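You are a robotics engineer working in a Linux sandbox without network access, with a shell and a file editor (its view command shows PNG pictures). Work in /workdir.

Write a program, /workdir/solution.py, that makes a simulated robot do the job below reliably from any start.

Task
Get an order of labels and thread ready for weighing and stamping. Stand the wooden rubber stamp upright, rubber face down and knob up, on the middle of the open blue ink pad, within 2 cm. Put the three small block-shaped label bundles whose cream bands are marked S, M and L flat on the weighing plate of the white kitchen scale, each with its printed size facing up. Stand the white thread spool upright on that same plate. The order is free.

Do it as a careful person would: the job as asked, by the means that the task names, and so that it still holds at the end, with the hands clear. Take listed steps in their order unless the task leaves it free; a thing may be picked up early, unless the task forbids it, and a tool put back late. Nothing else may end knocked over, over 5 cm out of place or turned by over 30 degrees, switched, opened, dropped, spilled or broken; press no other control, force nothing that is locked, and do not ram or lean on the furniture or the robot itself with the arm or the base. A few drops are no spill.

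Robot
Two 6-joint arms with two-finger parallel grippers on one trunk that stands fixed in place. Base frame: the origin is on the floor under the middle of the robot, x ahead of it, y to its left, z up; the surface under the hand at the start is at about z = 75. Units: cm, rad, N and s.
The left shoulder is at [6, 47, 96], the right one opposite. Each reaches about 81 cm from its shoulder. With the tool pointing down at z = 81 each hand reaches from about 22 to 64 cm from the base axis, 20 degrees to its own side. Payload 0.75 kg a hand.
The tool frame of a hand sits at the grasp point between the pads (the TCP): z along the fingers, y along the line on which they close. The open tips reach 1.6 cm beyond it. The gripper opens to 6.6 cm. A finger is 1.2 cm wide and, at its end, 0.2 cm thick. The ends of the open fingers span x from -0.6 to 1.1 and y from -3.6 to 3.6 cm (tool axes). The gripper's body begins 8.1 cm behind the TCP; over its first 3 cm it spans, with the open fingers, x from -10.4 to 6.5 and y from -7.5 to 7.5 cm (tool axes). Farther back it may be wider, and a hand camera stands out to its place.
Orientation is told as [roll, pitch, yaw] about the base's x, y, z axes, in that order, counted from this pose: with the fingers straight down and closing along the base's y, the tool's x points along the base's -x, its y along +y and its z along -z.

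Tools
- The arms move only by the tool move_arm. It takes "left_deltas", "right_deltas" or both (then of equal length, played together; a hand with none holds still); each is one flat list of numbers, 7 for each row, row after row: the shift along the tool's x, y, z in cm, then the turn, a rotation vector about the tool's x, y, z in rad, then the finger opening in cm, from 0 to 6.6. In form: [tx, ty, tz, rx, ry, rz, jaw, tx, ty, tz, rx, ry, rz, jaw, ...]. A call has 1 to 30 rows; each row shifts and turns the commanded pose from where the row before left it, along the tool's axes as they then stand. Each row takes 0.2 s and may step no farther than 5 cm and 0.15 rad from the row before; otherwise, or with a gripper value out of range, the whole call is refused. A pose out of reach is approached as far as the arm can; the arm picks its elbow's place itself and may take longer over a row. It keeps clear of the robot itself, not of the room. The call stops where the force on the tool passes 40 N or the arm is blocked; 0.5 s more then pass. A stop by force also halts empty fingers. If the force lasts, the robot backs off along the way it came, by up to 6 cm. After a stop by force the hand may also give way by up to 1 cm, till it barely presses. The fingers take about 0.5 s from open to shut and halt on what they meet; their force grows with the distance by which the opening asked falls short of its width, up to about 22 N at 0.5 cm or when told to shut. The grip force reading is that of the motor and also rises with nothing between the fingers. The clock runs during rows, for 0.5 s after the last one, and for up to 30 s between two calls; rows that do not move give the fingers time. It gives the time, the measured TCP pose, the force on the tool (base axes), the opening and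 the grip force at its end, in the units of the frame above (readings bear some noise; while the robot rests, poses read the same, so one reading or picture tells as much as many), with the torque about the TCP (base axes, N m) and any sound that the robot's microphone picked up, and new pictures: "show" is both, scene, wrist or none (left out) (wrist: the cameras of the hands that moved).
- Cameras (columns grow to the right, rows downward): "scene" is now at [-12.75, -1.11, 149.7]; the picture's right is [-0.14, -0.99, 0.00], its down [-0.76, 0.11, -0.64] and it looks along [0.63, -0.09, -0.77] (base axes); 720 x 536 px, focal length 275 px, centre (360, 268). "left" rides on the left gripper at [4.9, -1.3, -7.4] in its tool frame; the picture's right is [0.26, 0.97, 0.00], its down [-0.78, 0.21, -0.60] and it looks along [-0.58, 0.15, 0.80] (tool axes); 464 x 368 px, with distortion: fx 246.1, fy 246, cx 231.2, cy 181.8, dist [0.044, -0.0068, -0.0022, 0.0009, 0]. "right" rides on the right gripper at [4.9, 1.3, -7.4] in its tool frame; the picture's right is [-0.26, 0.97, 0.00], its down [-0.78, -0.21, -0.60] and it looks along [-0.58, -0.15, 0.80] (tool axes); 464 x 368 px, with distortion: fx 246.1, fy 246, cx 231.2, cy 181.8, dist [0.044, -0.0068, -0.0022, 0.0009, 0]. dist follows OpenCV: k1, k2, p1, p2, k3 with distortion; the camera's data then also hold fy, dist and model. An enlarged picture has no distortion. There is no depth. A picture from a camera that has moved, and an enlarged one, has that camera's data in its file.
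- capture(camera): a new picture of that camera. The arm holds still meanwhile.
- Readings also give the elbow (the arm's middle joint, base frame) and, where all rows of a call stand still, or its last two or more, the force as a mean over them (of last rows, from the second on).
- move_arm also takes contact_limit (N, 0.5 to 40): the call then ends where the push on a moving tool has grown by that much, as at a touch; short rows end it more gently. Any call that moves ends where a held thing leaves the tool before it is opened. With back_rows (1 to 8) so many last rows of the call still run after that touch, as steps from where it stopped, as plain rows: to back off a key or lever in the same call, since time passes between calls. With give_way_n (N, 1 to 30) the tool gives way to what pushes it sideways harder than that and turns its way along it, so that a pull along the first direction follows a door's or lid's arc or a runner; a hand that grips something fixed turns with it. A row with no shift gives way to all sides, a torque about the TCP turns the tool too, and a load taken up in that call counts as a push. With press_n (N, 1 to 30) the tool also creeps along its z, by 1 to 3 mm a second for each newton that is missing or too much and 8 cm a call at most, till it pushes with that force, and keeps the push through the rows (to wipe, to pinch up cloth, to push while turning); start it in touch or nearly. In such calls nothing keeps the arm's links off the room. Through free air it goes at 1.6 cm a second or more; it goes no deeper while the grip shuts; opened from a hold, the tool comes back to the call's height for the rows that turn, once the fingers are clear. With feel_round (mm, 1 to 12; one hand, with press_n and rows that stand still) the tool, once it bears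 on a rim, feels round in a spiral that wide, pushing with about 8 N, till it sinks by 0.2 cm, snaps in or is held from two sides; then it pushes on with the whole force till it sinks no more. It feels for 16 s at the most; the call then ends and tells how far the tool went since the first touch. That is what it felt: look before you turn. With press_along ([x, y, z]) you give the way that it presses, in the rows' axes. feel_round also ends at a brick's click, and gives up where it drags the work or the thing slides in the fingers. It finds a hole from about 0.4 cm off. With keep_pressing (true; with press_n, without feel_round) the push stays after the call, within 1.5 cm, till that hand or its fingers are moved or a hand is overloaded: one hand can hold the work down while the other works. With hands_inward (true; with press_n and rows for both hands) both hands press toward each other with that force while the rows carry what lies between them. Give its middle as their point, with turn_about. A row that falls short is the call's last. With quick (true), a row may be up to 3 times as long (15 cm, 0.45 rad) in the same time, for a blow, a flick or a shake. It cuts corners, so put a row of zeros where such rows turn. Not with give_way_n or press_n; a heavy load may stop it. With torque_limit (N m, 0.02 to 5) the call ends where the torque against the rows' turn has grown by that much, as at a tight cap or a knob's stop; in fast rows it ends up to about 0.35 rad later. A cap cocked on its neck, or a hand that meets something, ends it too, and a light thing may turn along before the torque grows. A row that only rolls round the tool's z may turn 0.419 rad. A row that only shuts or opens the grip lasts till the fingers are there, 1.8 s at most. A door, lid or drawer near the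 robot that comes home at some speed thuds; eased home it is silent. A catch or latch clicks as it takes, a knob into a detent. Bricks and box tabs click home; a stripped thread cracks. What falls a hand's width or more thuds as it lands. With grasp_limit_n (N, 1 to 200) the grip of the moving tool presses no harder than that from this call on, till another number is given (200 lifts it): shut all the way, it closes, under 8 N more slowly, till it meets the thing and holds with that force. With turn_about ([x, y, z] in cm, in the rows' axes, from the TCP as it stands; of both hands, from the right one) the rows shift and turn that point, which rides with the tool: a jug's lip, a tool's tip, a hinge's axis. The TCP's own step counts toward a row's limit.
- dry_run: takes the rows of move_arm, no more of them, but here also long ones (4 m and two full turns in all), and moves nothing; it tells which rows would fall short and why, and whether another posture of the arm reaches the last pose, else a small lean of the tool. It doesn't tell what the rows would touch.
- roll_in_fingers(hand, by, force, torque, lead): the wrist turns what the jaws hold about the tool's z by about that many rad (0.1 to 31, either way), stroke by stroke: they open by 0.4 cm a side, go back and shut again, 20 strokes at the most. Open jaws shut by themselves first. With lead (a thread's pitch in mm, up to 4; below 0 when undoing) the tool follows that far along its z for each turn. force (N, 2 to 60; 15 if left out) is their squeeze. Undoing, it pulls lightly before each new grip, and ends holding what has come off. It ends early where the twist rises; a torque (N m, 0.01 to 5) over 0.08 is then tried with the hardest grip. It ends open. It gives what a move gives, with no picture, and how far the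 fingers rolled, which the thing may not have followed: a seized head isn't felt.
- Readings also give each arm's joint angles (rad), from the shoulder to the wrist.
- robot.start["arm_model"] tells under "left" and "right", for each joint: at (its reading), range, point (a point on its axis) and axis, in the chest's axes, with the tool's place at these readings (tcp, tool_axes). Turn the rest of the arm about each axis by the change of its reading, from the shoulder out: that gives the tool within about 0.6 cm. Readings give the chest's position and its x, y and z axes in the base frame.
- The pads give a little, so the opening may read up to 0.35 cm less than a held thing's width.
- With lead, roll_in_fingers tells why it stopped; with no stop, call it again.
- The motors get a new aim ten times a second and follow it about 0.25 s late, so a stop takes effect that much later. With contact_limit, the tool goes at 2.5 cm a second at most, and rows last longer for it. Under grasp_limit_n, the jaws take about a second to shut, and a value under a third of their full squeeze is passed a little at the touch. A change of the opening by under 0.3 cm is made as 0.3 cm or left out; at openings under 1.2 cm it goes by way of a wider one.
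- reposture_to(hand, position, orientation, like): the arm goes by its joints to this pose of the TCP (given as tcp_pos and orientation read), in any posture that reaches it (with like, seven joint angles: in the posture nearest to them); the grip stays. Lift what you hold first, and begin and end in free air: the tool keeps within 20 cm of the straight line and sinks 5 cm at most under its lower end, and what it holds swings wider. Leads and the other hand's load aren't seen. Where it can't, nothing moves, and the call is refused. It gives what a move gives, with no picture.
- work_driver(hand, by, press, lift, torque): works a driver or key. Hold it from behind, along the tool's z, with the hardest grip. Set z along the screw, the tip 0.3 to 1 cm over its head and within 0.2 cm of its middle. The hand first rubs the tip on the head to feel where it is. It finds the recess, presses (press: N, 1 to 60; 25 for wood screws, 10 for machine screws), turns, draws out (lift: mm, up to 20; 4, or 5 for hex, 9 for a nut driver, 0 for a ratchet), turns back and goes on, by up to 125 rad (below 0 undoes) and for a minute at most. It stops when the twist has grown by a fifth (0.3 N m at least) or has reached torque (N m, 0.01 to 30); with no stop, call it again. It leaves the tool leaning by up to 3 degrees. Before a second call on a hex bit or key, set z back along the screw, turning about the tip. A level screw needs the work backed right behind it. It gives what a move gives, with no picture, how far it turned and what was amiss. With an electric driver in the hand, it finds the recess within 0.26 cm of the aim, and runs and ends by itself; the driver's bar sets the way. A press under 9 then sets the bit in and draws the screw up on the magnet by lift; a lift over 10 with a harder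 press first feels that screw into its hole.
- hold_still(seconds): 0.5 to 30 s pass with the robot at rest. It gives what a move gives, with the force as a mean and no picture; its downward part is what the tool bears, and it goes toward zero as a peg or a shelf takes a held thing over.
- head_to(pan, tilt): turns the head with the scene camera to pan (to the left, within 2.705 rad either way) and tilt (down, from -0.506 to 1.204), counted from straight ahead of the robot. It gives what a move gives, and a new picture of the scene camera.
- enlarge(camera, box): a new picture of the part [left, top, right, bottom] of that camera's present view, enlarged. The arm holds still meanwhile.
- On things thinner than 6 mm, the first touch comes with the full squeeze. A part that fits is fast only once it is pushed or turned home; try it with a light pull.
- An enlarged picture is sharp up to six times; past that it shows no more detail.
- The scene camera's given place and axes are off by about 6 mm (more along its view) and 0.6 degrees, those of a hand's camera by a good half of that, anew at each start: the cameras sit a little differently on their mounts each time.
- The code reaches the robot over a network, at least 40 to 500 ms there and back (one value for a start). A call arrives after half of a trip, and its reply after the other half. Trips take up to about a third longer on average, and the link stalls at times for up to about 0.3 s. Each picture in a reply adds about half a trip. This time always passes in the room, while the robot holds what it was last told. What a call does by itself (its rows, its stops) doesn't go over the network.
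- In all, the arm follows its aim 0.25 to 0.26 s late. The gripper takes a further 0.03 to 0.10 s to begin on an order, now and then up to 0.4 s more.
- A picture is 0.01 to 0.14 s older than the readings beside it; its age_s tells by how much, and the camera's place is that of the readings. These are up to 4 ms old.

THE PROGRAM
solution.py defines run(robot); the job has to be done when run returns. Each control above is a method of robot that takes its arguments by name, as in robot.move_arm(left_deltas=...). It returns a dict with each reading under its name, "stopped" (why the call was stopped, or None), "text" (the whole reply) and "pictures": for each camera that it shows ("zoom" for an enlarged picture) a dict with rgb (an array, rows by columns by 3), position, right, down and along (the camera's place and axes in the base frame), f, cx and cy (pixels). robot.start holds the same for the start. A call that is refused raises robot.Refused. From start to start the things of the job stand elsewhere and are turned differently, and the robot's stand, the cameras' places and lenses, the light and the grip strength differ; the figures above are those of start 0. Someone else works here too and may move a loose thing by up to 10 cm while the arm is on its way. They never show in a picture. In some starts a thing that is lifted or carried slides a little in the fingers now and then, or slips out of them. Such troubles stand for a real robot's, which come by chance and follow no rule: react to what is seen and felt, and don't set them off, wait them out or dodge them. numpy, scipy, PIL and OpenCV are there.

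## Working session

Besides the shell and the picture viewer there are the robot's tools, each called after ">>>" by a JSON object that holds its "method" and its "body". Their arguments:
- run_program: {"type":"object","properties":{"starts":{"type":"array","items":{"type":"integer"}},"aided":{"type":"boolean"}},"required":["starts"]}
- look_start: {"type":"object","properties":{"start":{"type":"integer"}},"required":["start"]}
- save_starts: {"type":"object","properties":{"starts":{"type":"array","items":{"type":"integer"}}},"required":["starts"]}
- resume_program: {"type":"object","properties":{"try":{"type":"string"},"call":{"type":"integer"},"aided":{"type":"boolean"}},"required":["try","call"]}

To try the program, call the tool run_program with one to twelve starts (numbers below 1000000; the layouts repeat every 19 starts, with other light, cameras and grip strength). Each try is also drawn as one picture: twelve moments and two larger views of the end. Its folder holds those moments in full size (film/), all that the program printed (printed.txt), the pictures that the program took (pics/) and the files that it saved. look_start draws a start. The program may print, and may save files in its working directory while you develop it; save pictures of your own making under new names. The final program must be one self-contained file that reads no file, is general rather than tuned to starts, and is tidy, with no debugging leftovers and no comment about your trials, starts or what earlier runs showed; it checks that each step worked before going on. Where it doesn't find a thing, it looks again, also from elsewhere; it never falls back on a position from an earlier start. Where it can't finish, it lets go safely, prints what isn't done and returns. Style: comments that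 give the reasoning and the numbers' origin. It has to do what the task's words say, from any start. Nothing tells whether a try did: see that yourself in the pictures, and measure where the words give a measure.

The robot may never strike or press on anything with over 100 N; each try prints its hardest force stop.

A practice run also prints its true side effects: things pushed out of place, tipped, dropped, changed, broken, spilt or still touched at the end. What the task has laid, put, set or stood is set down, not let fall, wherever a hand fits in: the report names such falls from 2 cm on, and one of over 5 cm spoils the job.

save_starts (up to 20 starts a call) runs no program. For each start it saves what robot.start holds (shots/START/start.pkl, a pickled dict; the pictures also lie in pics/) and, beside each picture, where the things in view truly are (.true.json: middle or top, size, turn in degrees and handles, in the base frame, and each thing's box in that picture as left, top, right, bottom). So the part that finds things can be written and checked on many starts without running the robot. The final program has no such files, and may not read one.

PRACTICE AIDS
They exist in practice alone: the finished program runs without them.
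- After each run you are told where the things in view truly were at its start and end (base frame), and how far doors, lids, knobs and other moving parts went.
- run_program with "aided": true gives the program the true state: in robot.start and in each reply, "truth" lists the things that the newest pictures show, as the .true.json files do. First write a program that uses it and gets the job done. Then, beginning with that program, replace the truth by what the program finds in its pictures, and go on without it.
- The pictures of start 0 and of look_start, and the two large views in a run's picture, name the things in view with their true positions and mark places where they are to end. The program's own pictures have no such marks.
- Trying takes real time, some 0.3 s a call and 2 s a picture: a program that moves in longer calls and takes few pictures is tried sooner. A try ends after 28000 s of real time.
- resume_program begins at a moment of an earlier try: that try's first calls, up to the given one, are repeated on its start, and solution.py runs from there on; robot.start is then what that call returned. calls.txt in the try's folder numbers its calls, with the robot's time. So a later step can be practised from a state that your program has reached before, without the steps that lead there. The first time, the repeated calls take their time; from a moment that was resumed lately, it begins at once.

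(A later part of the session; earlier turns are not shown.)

>>> {"method": "run_program", "body": {"starts": [201,202,204,205,206,207], "aided": true}}

```text
start 201: the program ran to its end; ended at 501 s after 275 calls; force stops 0; side effects: thread spool tipped; picture: runs/017_start201/film.png
truly, at the start (base frame, cm): rubber stamp middle [44.7, 14.2, 78.9], turned 0.0 degrees; ink pad middle [44.4, 32.4, 75.6], turned -6.0 degrees; label bundle middle [37.7, -32.6, 75.7], turned -12.0 degrees; kitchen scale pan top [40.8, -5.0, 76.8], turned -90.0 degrees; label bundle middle [32.0, -21.3, 75.7], turned 107.0 degrees; label bundle middle [43.4, -19.4, 75.7], turned -74.0 degrees; thread spool middle [23.0, 20.2, 77.1], turned 128.0 degrees; kitchen scale tare button middle [30.4, -10.5, 76.9], slid to -0.0 (shut 0.0, open 0.2); kitchen scale middle [39.0, -5.0, 75.9], turned -90.0 degrees; size label middle [53.1, -17.5, 74.9], turned 26.0 degrees; size label middle [53.1, -23.5, 74.9], turned -16.0 degrees; size label middle [53.6, -20.4, 74.9], turned 21.0 degrees; size label middle [53.2, -26.5, 74.9], turned 0.0 degrees; size label middle [53.7, -14.5, 74.9], turned 19.0 degrees; size label middle [53.8, -29.5, 74.9], turned 20.0 degrees; size label middle [57.5, -20.4, 74.9], turned -2.0 degrees
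truly, at the end (base frame, cm): rubber stamp middle [44.7, 32.1, 80.0], turned -8.0 degrees; ink pad middle [44.4, 32.4, 75.6], turned -6.0 degrees; label bundle middle [38.7, -9.0, 77.5], turned -1.0 degrees; kitchen scale pan top [40.8, -5.1, 76.8], turned -90.0 degrees; label bundle middle [45.0, -9.3, 77.5], turned 89.0 degrees; label bundle middle [37.0, -0.5, 77.5], turned -91.0 degrees; thread spool middle [38.5, 5.9, 76.4], turned -136.0 degrees; pen middle [58.7, 38.0, 75.3], turned 14.0 degrees; kitchen scale tare button middle [30.4, -10.6, 76.9], slid to -0.0 (shut 0.0, open 0.2); marker middle [60.6, 34.5, 75.9], turned -70.0 degrees; size label middle [53.6, -20.4, 74.9], turned 21.0 degrees; S and M label tub middle [66.2, 46.5, 79.0], turned -93.0 degrees
truly, parts that move: kitchen scale tare button slides from 0 (shut) to 2 (open) mm: -0 at the start, -0 to -0 on the way, -0 at the end
trouble: forced slip
trouble: forced slip
trouble: forced slip
trouble: the fingers did not close properly on the spool
trouble: the fingers did not close properly on the spool
trouble: the fingers did not close properly on the spool
trouble: the fingers did not close properly on the spool
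not done: the spool

start 202: the program ran to its end; ended at 551 s after 356 calls; force stops 0; side effects: thread spool tipped; picture: runs/017_start202/film.png
truly, at the start (base frame, cm): rubber stamp middle [48.7, 2.9, 78.9], turned 0.0 degrees; ink pad middle [37.2, 18.4, 75.6], turned -80.0 degrees; label bundle middle [46.4, -34.8, 75.7], turned 128.0 degrees; kitchen scale pan top [45.8, -10.0, 76.8], turned -90.0 degrees; label bundle middle [39.9, -25.4, 75.7], turned 119.0 degrees; label bundle middle [34.3, -23.4, 75.7], turned 85.0 degrees; thread spool middle [27.8, 9.1, 77.1], turned -90.0 degrees; size label middle [58.2, -31.5, 74.9], turned 0.0 degrees; size label middle [58.8, -34.5, 74.9], turned 20.0 degrees; size label middle [58.1, -28.5, 74.9], turned -16.0 degrees; size label middle [62.2, -31.5, 74.9], turned -34.0 degrees; size label middle [62.7, -34.5, 74.9], turned -21.0 degrees; kitchen scale tare button middle [35.4, -15.5, 76.9], slid to -0.0 (shut 0.0, open 0.2); size label middle [62.6, -28.6, 74.9], turned 1.0 degrees; pink rag middle [57.0, 70.7, 75.2], its own corners [[53.3, 75.8, 75.0], [52.9, 65.6, 75.1], [56.8, 63.6, 75.4], [63.6, 75.8, 75.4]], 75% lying open; sorting tray middle [62.5, -27.0, 75.3], turned -90.0 degrees
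truly, at the end (base frame, cm): rubber stamp middle [37.6, 18.5, 80.0], turned 109.0 degrees; ink pad middle [37.2, 18.4, 75.6], turned -80.0 degrees; label bundle middle [43.5, -14.3, 77.5], turned 164.0 degrees; kitchen scale pan top [45.8, -10.1, 76.8], turned -90.0 degrees; label bundle middle [50.4, -13.9, 77.5], turned 91.0 degrees; label bundle middle [42.0, -5.5, 77.5], turned 90.0 degrees; thread spool middle [49.7, -6.1, 78.9], turned -171.0 degrees; kitchen scale tare button middle [35.4, -15.6, 76.9], slid to -0.0 (shut 0.0, open 0.2); pink rag middle [57.0, 70.7, 75.2], its own corners [[53.3, 75.8, 75.0], [52.9, 65.6, 75.1], [56.8, 63.6, 75.4], [63.6, 75.8, 75.4]], 75% lying open; size label middle [62.7, -34.5, 74.9], turned -21.0 degrees; pen middle [63.7, 33.0, 75.3], turned 14.0 degrees
truly, parts that move: kitchen scale tare button slides from 0 (shut) to 2 (open) mm: -0 at the start, -0 to -0 on the way, -0 at the end
trouble: bundle M is not where it was
trouble: forced slip
trouble: forced slip
trouble: the fingers did not close properly on the stamp
trouble: the ink pad is not to be seen
trouble: forced slip
trouble: the fingers did not close properly on the spool
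done

start 204: the program ran to its end; ended at 832 s after 431 calls; force stops 0; side effects: thread spool tipped; picture: runs/017_start204/film.png
truly, at the start (base frame, cm): rubber stamp middle [43.9, 7.9, 78.9], turned 0.0 degrees; ink pad middle [45.9, 20.1, 75.6], turned -96.0 degrees; label bundle middle [47.2, -26.5, 75.7], turned 169.0 degrees; kitchen scale pan top [45.8, -10.0, 76.8], turned -90.0 degrees; label bundle middle [32.9, -24.9, 75.7], turned -72.0 degrees; label bundle middle [35.1, -35.0, 75.7], turned -46.0 degrees; thread spool middle [28.3, -0.8, 77.1], turned 93.0 degrees; size label middle [58.1, -28.5, 74.9], turned -16.0 degrees; size label middle [58.2, -31.5, 74.9], turned 0.0 degrees; size label middle [58.6, -25.4, 74.9], turned 21.0 degrees; kitchen scale tare button middle [35.4, -15.5, 76.9], slid to -0.0 (shut 0.0, open 0.2); size label middle [58.1, -22.5, 74.9], turned 26.0 degrees; size label middle [58.8, -34.5, 74.9], turned 20.0 degrees; size label middle [58.7, -19.5, 74.9], turned 19.0 degrees; kitchen scale middle [44.0, -10.0, 75.9], turned -90.0 degrees; size label middle [62.2, -31.5, 74.9], turned -34.0 degrees
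truly, at the end (base frame, cm): rubber stamp middle [45.7, 20.2, 80.0], turned -105.0 degrees; ink pad middle [45.9, 20.1, 75.6], turned -96.0 degrees; label bundle middle [44.0, -14.0, 77.5], turned 180.0 degrees; kitchen scale pan top [45.8, -10.0, 76.8], turned -90.0 degrees; label bundle middle [50.0, -14.0, 77.5], turned -90.0 degrees; label bundle middle [42.1, -8.1, 77.5], turned -60.0 degrees; thread spool middle [43.7, 3.0, 76.4], turned -180.0 degrees; kitchen scale tare button middle [35.4, -15.5, 76.9], slid to -0.0 (shut 0.0, open 0.2); size label middle [58.8, -34.5, 74.9], turned 20.0 degrees; size label middle [58.2, -31.5, 74.9], turned 0.0 degrees; size label middle [58.1, -28.5, 74.9], turned -16.0 degrees; size label middle [62.7, -34.5, 74.9], turned -21.0 degrees; size label middle [58.6, -25.4, 74.9], turned 21.0 degrees; size label middle [62.2, -31.5, 74.9], turned -34.0 degrees
truly, parts that move: kitchen scale tare button slides from 0 (shut) to 2 (open) mm: -0 at the start, -0 to -0 on the way, -0 at the end
trouble: forced slip
trouble: forced slip
trouble: forced slip
trouble: the spool is not where it was
trouble: the fingers did not close properly on the spool
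trouble: the fingers did not close properly on the spool
trouble: the fingers did not close properly on the spool
trouble: the fingers did not close properly on the spool
not done: the spool

start 205: the program ran to its end; ended at 620 s after 323 calls; force stops 0; side effects: none; picture: runs/017_start205/film.png
truly, at the start (base frame, cm): rubber stamp middle [44.2, 8.8, 78.9], turned 0.0 degrees; ink pad middle [35.9, 24.1, 75.6], turned 152.0 degrees; label bundle middle [39.0, -27.4, 75.7], turned -135.0 degrees; kitchen scale pan top [45.8, -5.0, 76.8], turned -90.0 degrees; label bundle middle [27.5, -13.8, 75.7], turned -82.0 degrees; label bundle middle [30.2, -24.0, 75.7], turned 57.0 degrees; thread spool middle [47.8, 19.7, 77.1], turned -94.0 degrees; kitchen scale tare button middle [35.4, -10.5, 76.9], slid to -0.0 (shut 0.0, open 0.2); kitchen scale middle [44.0, -5.0, 75.9], turned -90.0 degrees; size label middle [58.1, -23.5, 74.9], turned -16.0 degrees; size label middle [58.1, -17.5, 74.9], turned 26.0 degrees; size label middle [58.6, -20.4, 74.9], turned 21.0 degrees; size label middle [58.2, -26.5, 74.9], turned 0.0 degrees; size label middle [58.7, -14.5, 74.9], turned 19.0 degrees; size label middle [58.8, -29.5, 74.9], turned 20.0 degrees; size label middle [62.5, -20.4, 74.9], turned -2.0 degrees
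truly, at the end (base frame, cm): rubber stamp middle [36.2, 23.9, 80.0], turned -30.0 degrees; ink pad middle [35.9, 24.1, 75.6], turned 152.0 degrees; label bundle middle [42.0, -8.9, 77.5], turned -90.0 degrees; kitchen scale pan top [45.8, -5.0, 76.8], turned -90.0 degrees; label bundle middle [47.9, -8.6, 77.5], turned -15.0 degrees; label bundle middle [42.0, -0.9, 77.5], turned 90.0 degrees; thread spool middle [50.0, -1.6, 78.9], turned -131.0 degrees; kitchen scale tare button middle [35.4, -10.5, 76.9], slid to -0.0 (shut 0.0, open 0.2)
truly, parts that move: kitchen scale tare button slides from 0 (shut) to 2 (open) mm: -0 at the start, -0 to -0 on the way, -0 at the end
trouble: bundle S is not where it was
trouble: forced slip
trouble: forced slip
trouble: forced slip
trouble: the fingers did not close properly on the spool
trouble: the fingers did not close properly on the spool
trouble: the fingers did not close properly on the spool
done

start 206: the program ran to its end; ended at 706 s after 449 calls; force stops 1, the hardest at 40 N; side effects: none; picture: runs/017_start206/film.png
truly, at the start (base frame, cm): rubber stamp middle [44.6, 5.3, 78.9], turned 0.0 degrees; ink pad middle [48.2, 17.1, 75.6], turned -9.0 degrees; label bundle middle [43.6, -30.2, 75.7], turned 91.0 degrees; kitchen scale pan top [45.8, -10.0, 76.8], turned -90.0 degrees; label bundle middle [36.3, -36.0, 75.7], turned 53.0 degrees; label bundle middle [34.2, -23.8, 75.7], turned 10.0 degrees; thread spool middle [33.2, 20.1, 77.1], turned 131.0 degrees; kitchen scale tare button middle [35.4, -15.5, 76.9], slid to -0.0 (shut 0.0, open 0.2); kitchen scale middle [44.0, -10.0, 75.9], turned -90.0 degrees; size label middle [58.1, -22.4, 74.9], turned 26.0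 degrees; size label middle [58.1, -28.5, 74.9], turned -16.0 degrees; size label middle [58.6, -25.4, 74.9], turned 21.0 degrees; size label middle [58.7, -19.5, 74.9], turned 19.0 degrees; size label middle [58.2, -31.5, 74.9], turned 0.0 degrees; size label middle [58.8, -34.5, 74.9], turned 20.0 degrees; size label middle [62.5, -25.4, 74.9], turned -2.0 degrees
truly, at the end (base frame, cm): rubber stamp middle [48.5, 16.8, 80.0], turned 163.0 degrees; ink pad middle [48.2, 17.1, 75.6], turned -9.0 degrees; label bundle middle [42.0, -13.8, 77.5], turned 90.0 degrees; kitchen scale pan top [45.8, -10.0, 76.8], turned -90.0 degrees; label bundle middle [49.2, -6.1, 77.5], turned -89.0 degrees; label bundle middle [47.7, -13.6, 77.5], turned 30.0 degrees; thread spool middle [41.2, -5.9, 78.9], turned 126.0 degrees; kitchen scale tare button middle [35.4, -15.5, 76.9], slid to -0.0 (shut 0.0, open 0.2)
truly, parts that move: kitchen scale tare button slides from 0 (shut) to 2 (open) mm: -0 at the start, -0 to -0 on the way, -0 at the end
trouble: forced slip
trouble: forced slip
trouble: the right arm stopped: stopped in row 3 (right hand): the force on the tool passed its limit at 40 N (the readings are from after the stop) (hand on the robot's body); the commanded pose is now the measured one
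trouble: forced slip
done

start 207: the program ran to its end; ended at 663 s after 314 calls; force stops 0; side effects: thread spool tipped; picture: runs/017_start207/film.png
truly, at the start (base frame, cm): rubber stamp middle [43.2, 2.5, 78.9], turned 0.0 degrees; ink pad middle [52.1, 27.9, 75.6], turned 166.0 degrees; label bundle middle [55.3, -28.2, 75.7], turned -140.0 degrees; kitchen scale pan top [50.8, -10.0, 76.8], turned -90.0 degrees; label bundle middle [35.9, -30.8, 75.7], turned 47.0 degrees; label bundle middle [37.7, -23.9, 75.7], turned -14.0 degrees; thread spool middle [41.3, 18.9, 77.1], turned 145.0 degrees; kitchen scale tare button middle [40.4, -15.5, 76.9], slid to -0.0 (shut 0.0, open 0.2); kitchen scale middle [49.0, -10.0, 75.9], turned -90.0 degrees; size label middle [63.1, -22.4, 74.9], turned 26.0 degrees; size label middle [63.1, -28.5, 74.9], turned -16.0 degrees; size label middle [63.6, -25.4, 74.9], turned 21.0 degrees; size label middle [63.2, -31.5, 74.9], turned 0.0 degrees; size label middle [63.7, -19.5, 74.9], turned 19.0 degrees; size label middle [63.8, -34.5, 74.9], turned 20.0 degrees; size label middle [67.5, -25.4, 74.9], turned -2.0 degrees
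truly, at the end (base frame, cm): rubber stamp middle [51.9, 27.8, 80.0], turned -2.0 degrees; ink pad middle [52.1, 27.9, 75.6], turned 166.0 degrees; label bundle middle [46.6, -13.8, 77.5], turned -89.0 degrees; kitchen scale pan top [50.8, -9.8, 76.8], turned -90.0 degrees; label bundle middle [51.1, -13.6, 77.5], turned 91.0 degrees; label bundle middle [47.0, -7.3, 77.5], turned 90.0 degrees; thread spool middle [51.1, 2.8, 76.4], turned 37.0 degrees; kitchen scale tare button middle [40.4, -15.4, 76.9], slid to -0.0 (shut 0.0, open 0.2)
truly, parts that move: kitchen scale tare button slides from 0 (shut) to 2 (open) mm: -0 at the start, -0 to -0 on the way, -0 at the end
trouble: bundle S is not where it was
trouble: forced slip
trouble: forced slip
trouble: forced slip
trouble: the fingers did not close properly on the spool
trouble: the fingers did not close properly on the spool
trouble: the fingers did not close properly on the spool
trouble: the fingers did not close properly on the spool
trouble: the fingers did not close properly on the spool
trouble: the fingers did not close properly on the spool
trouble: the fingers did not close properly on the spool
not done: the spool
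```

```bash
cd /workdir; for s in 201 204 205 207 202; do echo == $s; sed -n '/SABOTAGE .* the spool/,$p' runs/017_start$s/log.txt | grep "PLAN\|set_jaw<take\|PRINT tr" | cut -c1-150 | sed 's/ up \[[^]]*\] to/ to/'| head -12; done; n=$(grep -n "robot's body" runs/017_start206/log.txt | head -1 | cut -d: -f1); sed -n "1,${n}p" runs/017_start206/log.txt | grep PLAN | tail -1;  sed -n "$((n-8)),$((n+3))p" runs/017_start206/log.txt | cut -c1-130
```

```text
== 201
  # PRINT trouble: forced slip
  # PLAN the spool left e 68.8 lean 6 w 2.5 from [38.98  4.66 76.4 ] yaw 44 to [37.  20.  76.4] yaw -16 up [-0.  1. -0.] None
222 364s l set_jaw<take n2 p [38.57  5.51 77.34] F [-8.  9.  4.] gap 1.57 15.6 
  # PRINT trouble: the fingers did not close properly on the spool
  # PLAN the spool left e 72.7 lean 6 w 2.5 from [38.94  4.65 76.41] yaw 43 to [37.   20.   76.41] yaw -17 up [-0.  1.  0.] None
238 407s l set_jaw<take n2 p [38.5   5.72 77.28] F [-1.  2.  4.] gap 1.58 15.0 
  # PRINT trouble: the fingers did not close properly on the spool
  # PLAN the spool left e 77.3 lean 12 w 2.5 from [39.07  4.65 76.4 ] yaw 43 to [37.  20.  76.4] yaw -17 up [0. 1. 0.] None
253 450s l set_jaw<take n2 p [38.56  5.54 77.42] F [-0.  2.  5.] gap 1.58 14.9 
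  # PRINT trouble: the fingers did not close properly on the spool
  # PLAN the spool left e 82.9 lean 18 w 2.5 from [39.12  4.62 76.42] yaw 43 to [37.   20.   76.42] yaw -17 up [0. 1. 0.] None
267 491s l set_jaw<take n2 p [38.57  5.49 77.61] F [0. 1. 4.] gap 1.58 15.1 
== 204
  # PRINT trouble: forced slip
  # PLAN the spool left e 15.7 lean 36 w 2.5 from [22.81 36.72 76.4 ] yaw 89 to [48.9  -6.28 78.95] yaw 15 up [-0.  0.  1.] the scale
  # PRINT trouble: the spool is not where it was
  # PLAN the spool left e 23.7 lean 18 w 2.5 from [41.94  2.63 76.4 ] yaw -180 to [39.  10.  76.4] yaw -90 up [0. 1. 0.] None
382 686s l set_jaw<take n2 p [42.64  2.76 77.22] F [-6.  8.  2.] gap 1.57 13.0 
  # PRINT trouble: the fingers did not close properly on the spool
  # PLAN the spool left e 27.2 lean 12 w 2.5 from [42.28  2.78 76.42] yaw -179 to [29.   16.   76.42] yaw -179 up [-0.  1. -0.] None
397 733s l set_jaw<take n2 p [43.15  2.73 77.21] F [-14.  17.   3.] gap 1.57 12.8 
  # PRINT trouble: the fingers did not close properly on the spool
  # PLAN the spool left e 28.8 lean 6 w 2.5 from [42.44  2.76 76.43] yaw -179 to [35.   10.   76.43] yaw 1 up [-0.  1. -0.] None
411 775s l set_jaw<take n2 p [43.22  2.98 77.18] F [-1.  1.  4.] gap 1.57 13.8 
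  # PRINT trouble: the fingers did not close properly on the spool
== 205
  # PRINT trouble: forced slip
  # PLAN the spool left e 21.5 lean 18 w 2.5 from [53.58 11.3  76.4 ] yaw 74 to [41.  12.  76.4] yaw 104 up [ 0.  1. -0.] None
225 390s l set_jaw<take n2 p [52.27 11.13 77.38] F [-14.  12.   3.] gap 1.57 14.9 
  # PRINT trouble: the fingers did not close properly on the spool
  # PLAN the spool left e 25.5 lean 18 w 2.5 from [53.43 10.93 76.41] yaw 75 to [41.   10.   76.41] yaw 105 up [-0.  1.  0.] None
238 434s l set_jaw<take n2 p [52.16 10.93 77.01] F [-4.  3.  3.] gap 1.57 14.0 
  # PRINT trouble: the fingers did not close properly on the spool
  # PLAN the spool left e 25.8 lean 18 w 2.5 from [53.51 10.87 76.41] yaw 75 to [41.   10.   76.41] yaw 105 up [-0.  1.  0.] None
252 481s l set_jaw<take n2 p [51.75 11.11 77.34] F [-14.  12.   3.] gap 1.57 15.6 
  # PRINT trouble: the fingers did not close properly on the spool
  # PLAN the spool left e 28.5 lean 18 w 4.3 from [53.51 10.89 76.41] yaw 77 to [41.   32.   76.41] yaw 77 up [-0.  1.  0.] None
267 529s l set_jaw<take n2 p [52.78 11.45 77.88] F [-22.  14.   3.] gap 4.34 16.0 
== 207
  # PRINT trouble: forced slip
  # PLAN the spool left e 29.0 lean 24 w 2.5 from [51.34  1.6  76.4 ] yaw 35 to [41.  12.  76.4] yaw 5 up [-0.  1. -0.] None
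227 383s l set_jaw<take n2 p [50.32  2.19 77.46] F [-12.  10.   3.] gap 1.57 15.9 
  # PRINT trouble: the fingers did not close properly on the spool
  # PLAN the spool left e 32.0 lean 24 w 2.5 from [51.58  1.76 76.41] yaw 34 to [41.   12.   76.41] yaw 4 up [0. 1. 0.] None
240 431s l set_jaw<take n2 p [50.66  2.52 77.55] F [ 3. -2.  2.] gap 1.57 16.6 
  # PRINT trouble: the fingers did not close properly on the spool
  # PLAN the spool left e 36.0 lean 24 w 2.5 from [52.15  2.05 76.44] yaw 33 to [41.    8.   76.44] yaw 3 up [0. 1. 0.] None
254 476s l set_jaw<take n2 p [51.38  2.89 77.49] F [-17.  16.   3.] gap 1.57 16.3 
  # PRINT trouble: the fingers did not close properly on the spool
  # PLAN the spool left e 40.4 lean 24 w 2.5 from [52.1   1.83 76.46] yaw 32 to [41.    8.   76.46] yaw 2 up [0. 1. 0.] None
268 521s l set_jaw<take n2 p [51.04  2.74 77.59] F [-17.  16.   4.] gap 1.58 13.9 
== 202
  # PRINT trouble: forced slip
  # PLAN the spool right e 19.2 lean 54 w 2.5 from [28.71 10.43 76.4 ] yaw 12 to [48.71 -6.04 78.95] yaw 91 up [-0.  0.  1.] the scal
279 427s r set_jaw<take n2 p [30.77 11.25 77.37] F [ -7. -11.   6.] gap 2.66 16.0 
  # PRINT trouble: the fingers did not close properly on the spool
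  # PLAN the spool right e 23.7 lean 54 w 2.5 from [29.41 10.39 76.4 ] yaw 12 to [48.71 -6.04 78.95] yaw 91 up [-0.  0.  1.] the scale
292 454s r set_jaw<take n2 p [31.2  10.32 77.73] F [ -8. -12.   6.] gap 1.98 15.5 
  # PLAN the stamp left e 19.3 lean 42 w 3.2 from [46.95  9.78 76.63] yaw 159 to [35.96 18.24 79.85] yaw -70 up [-0.  0.  1.] the ink
328 511s l set_jaw<take n2 p [49.22 11.85 77.28] F [-6.  4.  4.] gap 2.92 15.7 
  # PLAN the stamp right e 21.0 lean 36 w 3.2 from [48.45  7.95 76.6 ] yaw -3 up [ 0.  1. -0.] to [41.   8.  78.9] yaw 105 up [0. 0. 1.] None
352 552s r carry<_sab n4 p [39.03  6.24 83.74] F [1. 4. 4.] gap 3.03 13.3 
353 553s r carry<_sab n4 p [38.1   7.24 83.44] F [3. 5. 4.] gap 3.03 13.8 
354 554s r settle<deliver n2 p [38.07  7.14 81.95] F [-0.  1.  3.] gap 3.03 13.2 
355 561s r touch_down<deliver n30 p [38.1   7.25 81.4 ] F [-2. -8.  8.] gap 3.03 13.1 
356 563s r touch_down<deliver n8 p [38.1   7.26 81.4 ] F [-2. -7.  8.] gap 3.03 13.7 
357 565s r set_jaw<let_go n2 p [38.07  7.26 81.36] F [-1. -4. -0.] gap 6.6 0.1 
358 566s r wind_up<let_go n1 p [37.99  7.27 81.31] F [ 0. -4. -6.] gap 6.6 0.0 
359 568s r settle<let_go n8 p [34.36  5.   85.18] F [ 17.  23. -13.] gap 6.6 0.1 
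360 569s r settle<let_go n3 p [34.41  4.7  85.27] F [ 0. -1. -1.] gap 6.6 0.2 stopped in row 3 (right hand): the force on the tool
  # PRINT trouble: the right arm stopped: stopped in row 3 (right hand): the force on the tool passed its limit at 40 N (the readi
361 570s r settle<park n2 p [34.35  4.35 87.94] F [ 0. -3. -8.] gap 6.6 0.0 
362 571s r settle<park n1 p [34.28  4.74 89.92] F [ 1. -2. -8.] gap 6.6 0.0 
```

```bash
cd /workdir; ls; ls work work/src; wc -l work/src/*; cat work/build.sh; cat work/src/10_base.py work/src/20_shapes.py
```

```text
pics
runs
shots
solution.py
start0
work
work:
a.png
b.png
build.sh
data.py
dev.py
dev_cfg.py
dev_drop.py
ed.py
ends.py
err.pkl
err.py
err2.py
fr.py
inhand.py
m1.py
m2.py
m3.py
mont.py
mount.pkl
plan_test.py
plan_test2.py
poseerr.py
probe_lib.py
rec.py
scenes0.png
scenes1.png
scenes2.png
sol.py
src
summ.py
t1.py
t2.py
t3.py
t4.py
t5.py
true_poses.pkl
x1.py
x2.py
x3.py
x4.py
x5.py

work/src:
10_base.py
20_shapes.py
30_view.py
40_arm.py
50_find.py
60_plan.py
70_job.py
   88 work/src/10_base.py
  224 work/src/20_shapes.py
  209 work/src/30_view.py
  291 work/src/40_arm.py
  166 work/src/50_find.py
  171 work/src/60_plan.py
  297 work/src/70_job.py
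 1446 total
#!/bin/bash
# final: work/sol.py ; with a dev wrapper: solution.py
cd /workdir; cat work/src/*.py > work/sol.py
if [ -n "$1" ]; then cat work/sol.py "$@" > solution.py; fi
"""Stand the stamp on the ink pad; put bundles S, M and L and the spool on the scale.

The program goes round one loop: look at the table with the head camera, choose a
thing that is not yet where it belongs, move it, look again.  It ends when a look
shows everything in place.  So a thing that was shifted, has slipped or fell over
needs no special bookkeeping: the next look finds it as it lies.

Units are cm, rad and N.  A pose is a 4 x 4 matrix into the robot's base frame.
"""
import contextlib
import functools
import itertools
import math
from collections import namedtuple

import cv2
import numpy as np
from scipy.interpolate import PchipInterpolator
from scipy.spatial.transform import Rotation

TABLE = 75.0                       # height of the table top (robot's description)
DEG = math.pi / 180
X, Y, Z = np.eye(3)


class Trouble(Exception):
    """A step did not work; the arm withdraws and the table is looked at anew."""


# ---------------------------------------------------------------- poses

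def pose_at(place=(0, 0, 0), axes=np.eye(3)):
    pose = np.eye(4)
    pose[:3, :3], pose[:3, 3] = axes, place
    return pose


def turn(vector):
    """The matrix of a rotation vector."""
    return cv2.Rodrigues(np.asarray(vector, float))[0]


def turn_vector(axes):
    return Rotation.from_matrix(axes).as_rotvec()


def apply(pose, points):
    """Points of a pose's own frame in the base frame; pose may be a stack of poses."""
    if pose.ndim > 2:
        return np.asarray(points) @ pose[:, :3, :3].swapaxes(1, 2) + pose[:, None, :3, 3]
    return np.asarray(points) @ pose[:3, :3].T + pose[:3, 3]


def inverse(pose):
    return pose_at(-pose[:3, :3].T @ pose[:3, 3], pose[:3, :3].T)


def shifted(pose, by):
    moved = pose.copy()
    moved[..., :3, 3] += by
    return moved


def turned(pose, vector):
    """Turned on the spot, about an axis of the base frame."""
    return pose_at(pose[:3, 3], turn(vector) @ pose[:3, :3])


def backed(pose, by):
    """A tool's pose, drawn back along its fingers."""
    return shifted(pose, -by * pose[..., :3, 2])


def unit(vectors):
    return vectors / (np.linalg.norm(vectors, axis=-1, keepdims=True) + 1e-9)


def distance(a, b):
    """Between two poses, along the table."""
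    return np.linalg.norm(a[..., :2, 3] - b[..., :2, 3], axis=-1)


def angle_between(a, b):
    return np.arccos(np.clip(((a[..., :3, :3] * b[..., :3, :3]).sum((-1, -2)) - 1) / 2, -1, 1))


def grid(xs, ys, zs):
    return np.array(list(itertools.product(xs, ys, zs)), float)


# ---------------------------------------------------------------- the things' shapes

# A way to take a thing: the fingers open to opening, and their tips go depth past the point.
Grip = namedtuple("Grip", "point closing width opening depth effort")


class Shape:
    """A solid of boxes and a turned part, with the edges that a camera sees of it.

    Its origin is the middle of its bounding box; z is up when it stands properly.
    """

    def __init__(self, size):
        self.size = np.array(size, float)
        self.radius = float(np.linalg.norm(self.size)) / 2
        self.boxes, self.profile = [], None
        self.lines = np.zeros((0, 6))          # creases and print: point, direction
        self.skin = np.zeros((0, 2, 6))        # curved surface: neighbouring (point, normal) pairs
        self.hull = np.zeros((0, 3))           # outermost points, to keep clear of other things
        self.spacing = self.radius / 16        # of the edge points
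        self.grips = []
        self.rests = []                        # (axes, period of yaw) of the ways it can lie
        self.paint = None                      # tells whether the colours in a view fit

    def add_line(self, corners, closed=False):
        corners = np.array(corners, float)
        if closed:
            corners = np.vstack([corners, corners[:1]])
        steps = np.diff(corners, axis=0)
        run = np.r_[0, np.cumsum(np.linalg.norm(steps, axis=1))]
        count = max(2, round(run[-1] / self.spacing))
        at = (np.arange(count) + 0.5) * run[-1] / count
        leg = np.searchsorted(run, at) - 1
        way = unit(steps[leg])
        self.lines = np.vstack([self.lines, np.c_[corners[leg] + way * (at - run[leg])[:, None], way]])

    def add_rectangle(self, middle, length, width):
        self.add_line(middle + np.array([[1, 1, 0], [-1, 1, 0], [-1, -1, 0], [1, -1, 0]])
                      * [length / 2, width / 2, 0], closed=True)

    def add_circle(self, middle, radius):
        self.add_line(middle + radius * compass(60), closed=True)

    def add_skin(self, strips):
        strips = np.array(strips)
        pairs = np.stack([strips[:, :-1], strips[:, 1:]], axis=2)
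        self.skin = np.vstack([self.skin, pairs.reshape(-1, 2, 6)])

    def add_box(self, middle, size, rounding=0.0, corner=0.0):
        """Sharp edges show as lines; rounded ones only where they bound the outline."""
        middle, half = np.array(middle, float), np.array(size) / 2
        self.boxes.append((middle, half - 0.3 * np.array([corner, corner, 0]) - 0.3 * rounding))
        self.hull = np.vstack([self.hull, middle + half * grid((-1, 0, 1), (-1, 1), (-1, 1))])
        for along, sv, sw in itertools.product(range(3), (-1, 1), (-1, 1)):
            u, v, w = np.roll(np.eye(3), -along, axis=0)
            edge = middle + (sv * v + sw * w) * (half - rounding)
            reach = half[along] - max(rounding, corner)
            if not rounding:
                self.add_line([edge - reach * u, edge + reach * u])
            elif reach > 0:
                arc = np.linspace(0, math.pi / 2, 4)
                normals = np.outer(np.cos(arc), sv * v) + np.outer(np.sin(arc), sw * w)
                self.add_skin([np.c_[edge + t * u + rounding * normals, normals]
                               for t in np.linspace(-reach, reach, 2 + round(2 * reach / self.spacing))])

    def add_turned(self, heights, radii):
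        """A body of revolution about z through these points of its profile."""
        curve = PchipInterpolator(heights, radii)
        z = np.linspace(heights[0], heights[-1], 200)
        self.profile = (z, curve(z))
        self.hull = np.vstack([self.hull] + [r * compass(8) + h * Z for h, r in zip(heights, radii)])
        run = np.r_[0, np.cumsum(np.hypot(np.diff(z), np.diff(curve(z))))]
        out = compass(40)[np.r_[:40, 0]]
        rings = np.array([np.c_[curve(height) * out + height * Z, unit(out - curve(height, 1) * Z)]
                          for height in np.interp(np.arange(0.1, run[-1], self.spacing), run, z)])
        self.add_skin(rings)
        self.add_skin(rings.swapaxes(0, 1))

    def add_grips(self, point, closings, width, opening, depth, effort=0.0):
        """In a tight spot the fingers open less, to 0.6 cm a side: twice the error of the aim."""
        for closing in closings:
            self.grips += [Grip(point, closing, width, opening, depth, effort),
                           Grip(point, closing, width, width + 1.2, depth, effort + 10)]

    def contains(self, points, skin=0.04):
        inside = np.zeros(points.shape[:-1], bool)
        for middle, half in self.boxes:
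            inside |= (np.abs(points - middle) < half - skin).all(-1)
        if self.profile is not None:
            radius = np.interp(points[..., 2], *self.profile, left=0, right=0)
            inside |= np.hypot(points[..., 0], points[..., 1]) < radius - skin
        return inside

    def edges(self, pose, eye):
        """Points and directions, in the base frame, of the edges seen from eye."""
        eye = apply(inverse(pose), eye)
        # A curved surface has its outline where it turns from facing the eye to facing away.
        facing = ((eye - self.skin[..., :3]) * self.skin[..., 3:]).sum(-1)
        turning = facing[:, 0] * facing[:, 1] < 0
        share = np.abs(facing[turning, ::-1]) / np.abs(facing[turning]).sum(1, keepdims=True)
        outline = (self.skin[turning] * share[..., None]).sum(1)
        outline[:, 3:] = unit(np.cross(outline[:, 3:], eye - outline[:, :3]))
        _, spread = np.unique(np.floor(outline[:, :3] / self.spacing) @ [1e4, 1e2, 1], return_index=True)
        edges = np.vstack([self.lines, outline[spread]])
        steps = 0.12 * 1.4 ** np.arange(13)                          # up to 7 cm toward the eye
        rays = edges[:, None, :3] + unit(eye - edges[:, :3])[:, None] * steps[:, None]
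        edges = edges[~self.contains(rays).any(1)]
        return apply(pose, edges[:, :3]), edges[:, 3:] @ pose[:3, :3].T

    def is_round(self, pose):
        """Whether it looks the same at every yaw."""
        return not self.boxes and abs(pose[2, 2]) > 0.97

    def resting(self, place, floor, axes):
        """Its pose when it lies at place, turned like this, on a surface of this height."""
        return pose_at([place[0], place[1], floor - (self.hull @ axes[2]).min()], axes)

    def poses(self, place, floor, rests, step):
        """Its poses at place for these ways of lying, in steps of yaw."""
        return [self.resting(place, floor, turn(yaw * DEG * Z) @ axes)
                for axes, period in rests for yaw in range(0, period, step)]


def compass(count):
    """Level unit vectors, evenly spread."""
    a = np.arange(count) * 2 * math.pi / count
    return np.c_[np.cos(a), np.sin(a), 0 * a]


# Exposure and colour cast vary, so the colour tests are loose: they only have to
# tell the things from clutter whose edges happen to fit.

def is_white(r, g, b):
    return min(r, g, b) > max(70, 0.6 * max(r, g, b))


def is_blue(r, g, b):
    return b > 1.25 * max(r, g) + 5


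def is_wooden(r, g, b):
    return r > 1.25 * b + 10 and r > g > max(b, 0.5 * r)


def bundle_paint(colour):
    band = colour(grid((-0.9, -0.6, 0.6, 0.9), (-0.7, 0, 0.7), (-0.3, 0.3)))
    ends = [colour(grid((x,), (-0.7, 0, 0.7), (-0.3, 0.3))) for x in (-2.1, 2.1)]
    return is_white(*band) and band.sum() > 1.5 * min(end.sum() for end in ends)


# All sizes below are the things' own, as measured on enlarged pictures of them.

def make_bundle():
    """x is its length; the size is printed on the z side of the band."""
    shape = Shape([4.8, 2.24, 1.36])
    shape.add_box([0, 0, 0], shape.size)
    for x in (-BAND / 2, BAND / 2):
        shape.add_line(np.array([[0, 1, 1], [0, -1, 1], [0, -1, -1], [0, 1, -1]]) * shape.size / 2
                       + x * X, closed=True)
    shape.add_grips(0 * Z, [X], width=4.8, opening=6.6, depth=0.35, effort=2.5)      # only 0.9 cm to spare a side
    shape.add_grips(0 * Z, [Y], width=2.24, opening=4.8, depth=0.35)
    shape.add_grips(0 * Z, [Z], width=1.36, opening=4.0, depth=0.35)
    shape.rests = [(np.eye(3), 180), (turn(90 * DEG * X), 180), (turn(90 * DEG * Y), 180)]
    shape.paint = bundle_paint
    return shape


def make_spool():
    shape = Shape([2.8, 2.8, 4.3])
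    shape.add_turned([-2.15, -1.86, -1.85, 1.85, 1.86, 2.15], [1.4, 1.4, 1.25, 1.25, 1.4, 1.4])
    for end in (-1, 1):
        shape.add_circle(2.15 * end * Z, 1.4)
        shape.add_circle(1.86 * end * Z, 1.4)
        shape.add_circle(2.15 * end * Z, 0.35)
    shape.add_grips(0 * Z, compass(24)[:12], width=2.5, opening=6.2, depth=0.9)
    shape.add_grips(0 * Z, [Z], width=4.3, opening=6.6, depth=0.4, effort=2.5)
    shape.rests = [(np.eye(3), 1), (turn(90 * DEG * X), 180)]
    # Its side may be in deep shade while an end is lit, or the other way round.
    shape.paint = lambda colour: any(is_white(*colour(grid((-0.7, 0.7), (-0.7, 0.7), heights)))
                                     for heights in ((-1.5, 0, 1.5), (-2.15,), (2.15,)))
    return shape


def make_stamp():
    shape = Shape([6.2, 3.2, 7.8])
    shape.add_box([0, 0, -2.92], [6.2, 3.2, 1.44], rounding=0.3)     # the block over the rubber
    shape.add_turned([-2.2, -0.7, 1.3, 2.2, 3.0, 3.5, 3.9], [0.97, 0.75, 1.4, 1.6, 1.4, 0.85, 0.0])
    shape.hull = np.vstack([shape.hull, grid((-2.9, 0, 2.9), (-1.4, 1.4), (-3.9,))])
    shape.add_grips(2.2 * Z, compass(24)[:12], width=3.2, opening=6.6, depth=1.1)    # the knob
    # Toppled over its short side, the knob lies 1.5 cm lower than the block's middle, 4.7 cm away.
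    shape.rests = [(np.eye(3), 180), (turn(90 * DEG * X), 360), (turn(108 * DEG * Y), 360)]
    shape.paint = lambda colour: is_wooden(*colour(np.vstack([grid((-0.7, 0.7), (-0.7, 0.7), (1.5, 2.7)),
                                                              grid((-2, 2), (0,), (-2.8,))])))
    return shape


def make_pad():
    shape = Shape([11.0, 7.2, 1.15])
    shape.add_box([0, 0, -0.1], [11.0, 7.2, 0.95], rounding=0.2)
    shape.add_rectangle(0.55 * Z, *FELT)
    shape.rests = [(np.eye(3), 180)]
    shape.paint = lambda colour: is_blue(*colour(grid((-4.3, -3.5, 0, 3.5, 4.3), (-2.5, 0, 2.5), (0.5,))))
    return shape


def make_scale():
    """x points from the display to the back."""
    shape = Shape([22.0, 17.0, 1.8])
    shape.add_box([0, 0, 0.65], [22.0, 17.0, 0.5], rounding=0.24, corner=2.2)
    shape.add_rectangle([-8.5, 0, 0.9], 2.4, 6.0)                    # the display
    shape.add_circle([-8.6, -5.5, 1.1], 0.88)                        # the tare button
    shape.hull = np.vstack([shape.hull, -0.9 * Z])                   # its foot is hidden under the top
    shape.rests = [(np.eye(3), 360)]
    shape.paint = lambda colour: is_white(*colour(grid((-6, -2, 2, 6, 10), (-7, -3, 3, 7), (0.9,))))
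    return shape


BAND = 2.56                        # length of a bundle's cream band
FELT = (9.8, 6.0)                  # the inked area of the pad
PLATE_MIDDLE = np.array([1.8, 0, 0.9])     # the weighing area on the scale, behind the display
PLATE_HALF = np.array([7.0, 7.3])
BUNDLE, SPOOL, STAMP, PAD, SCALE = make_bundle(), make_spool(), make_stamp(), make_pad(), make_scale()
```

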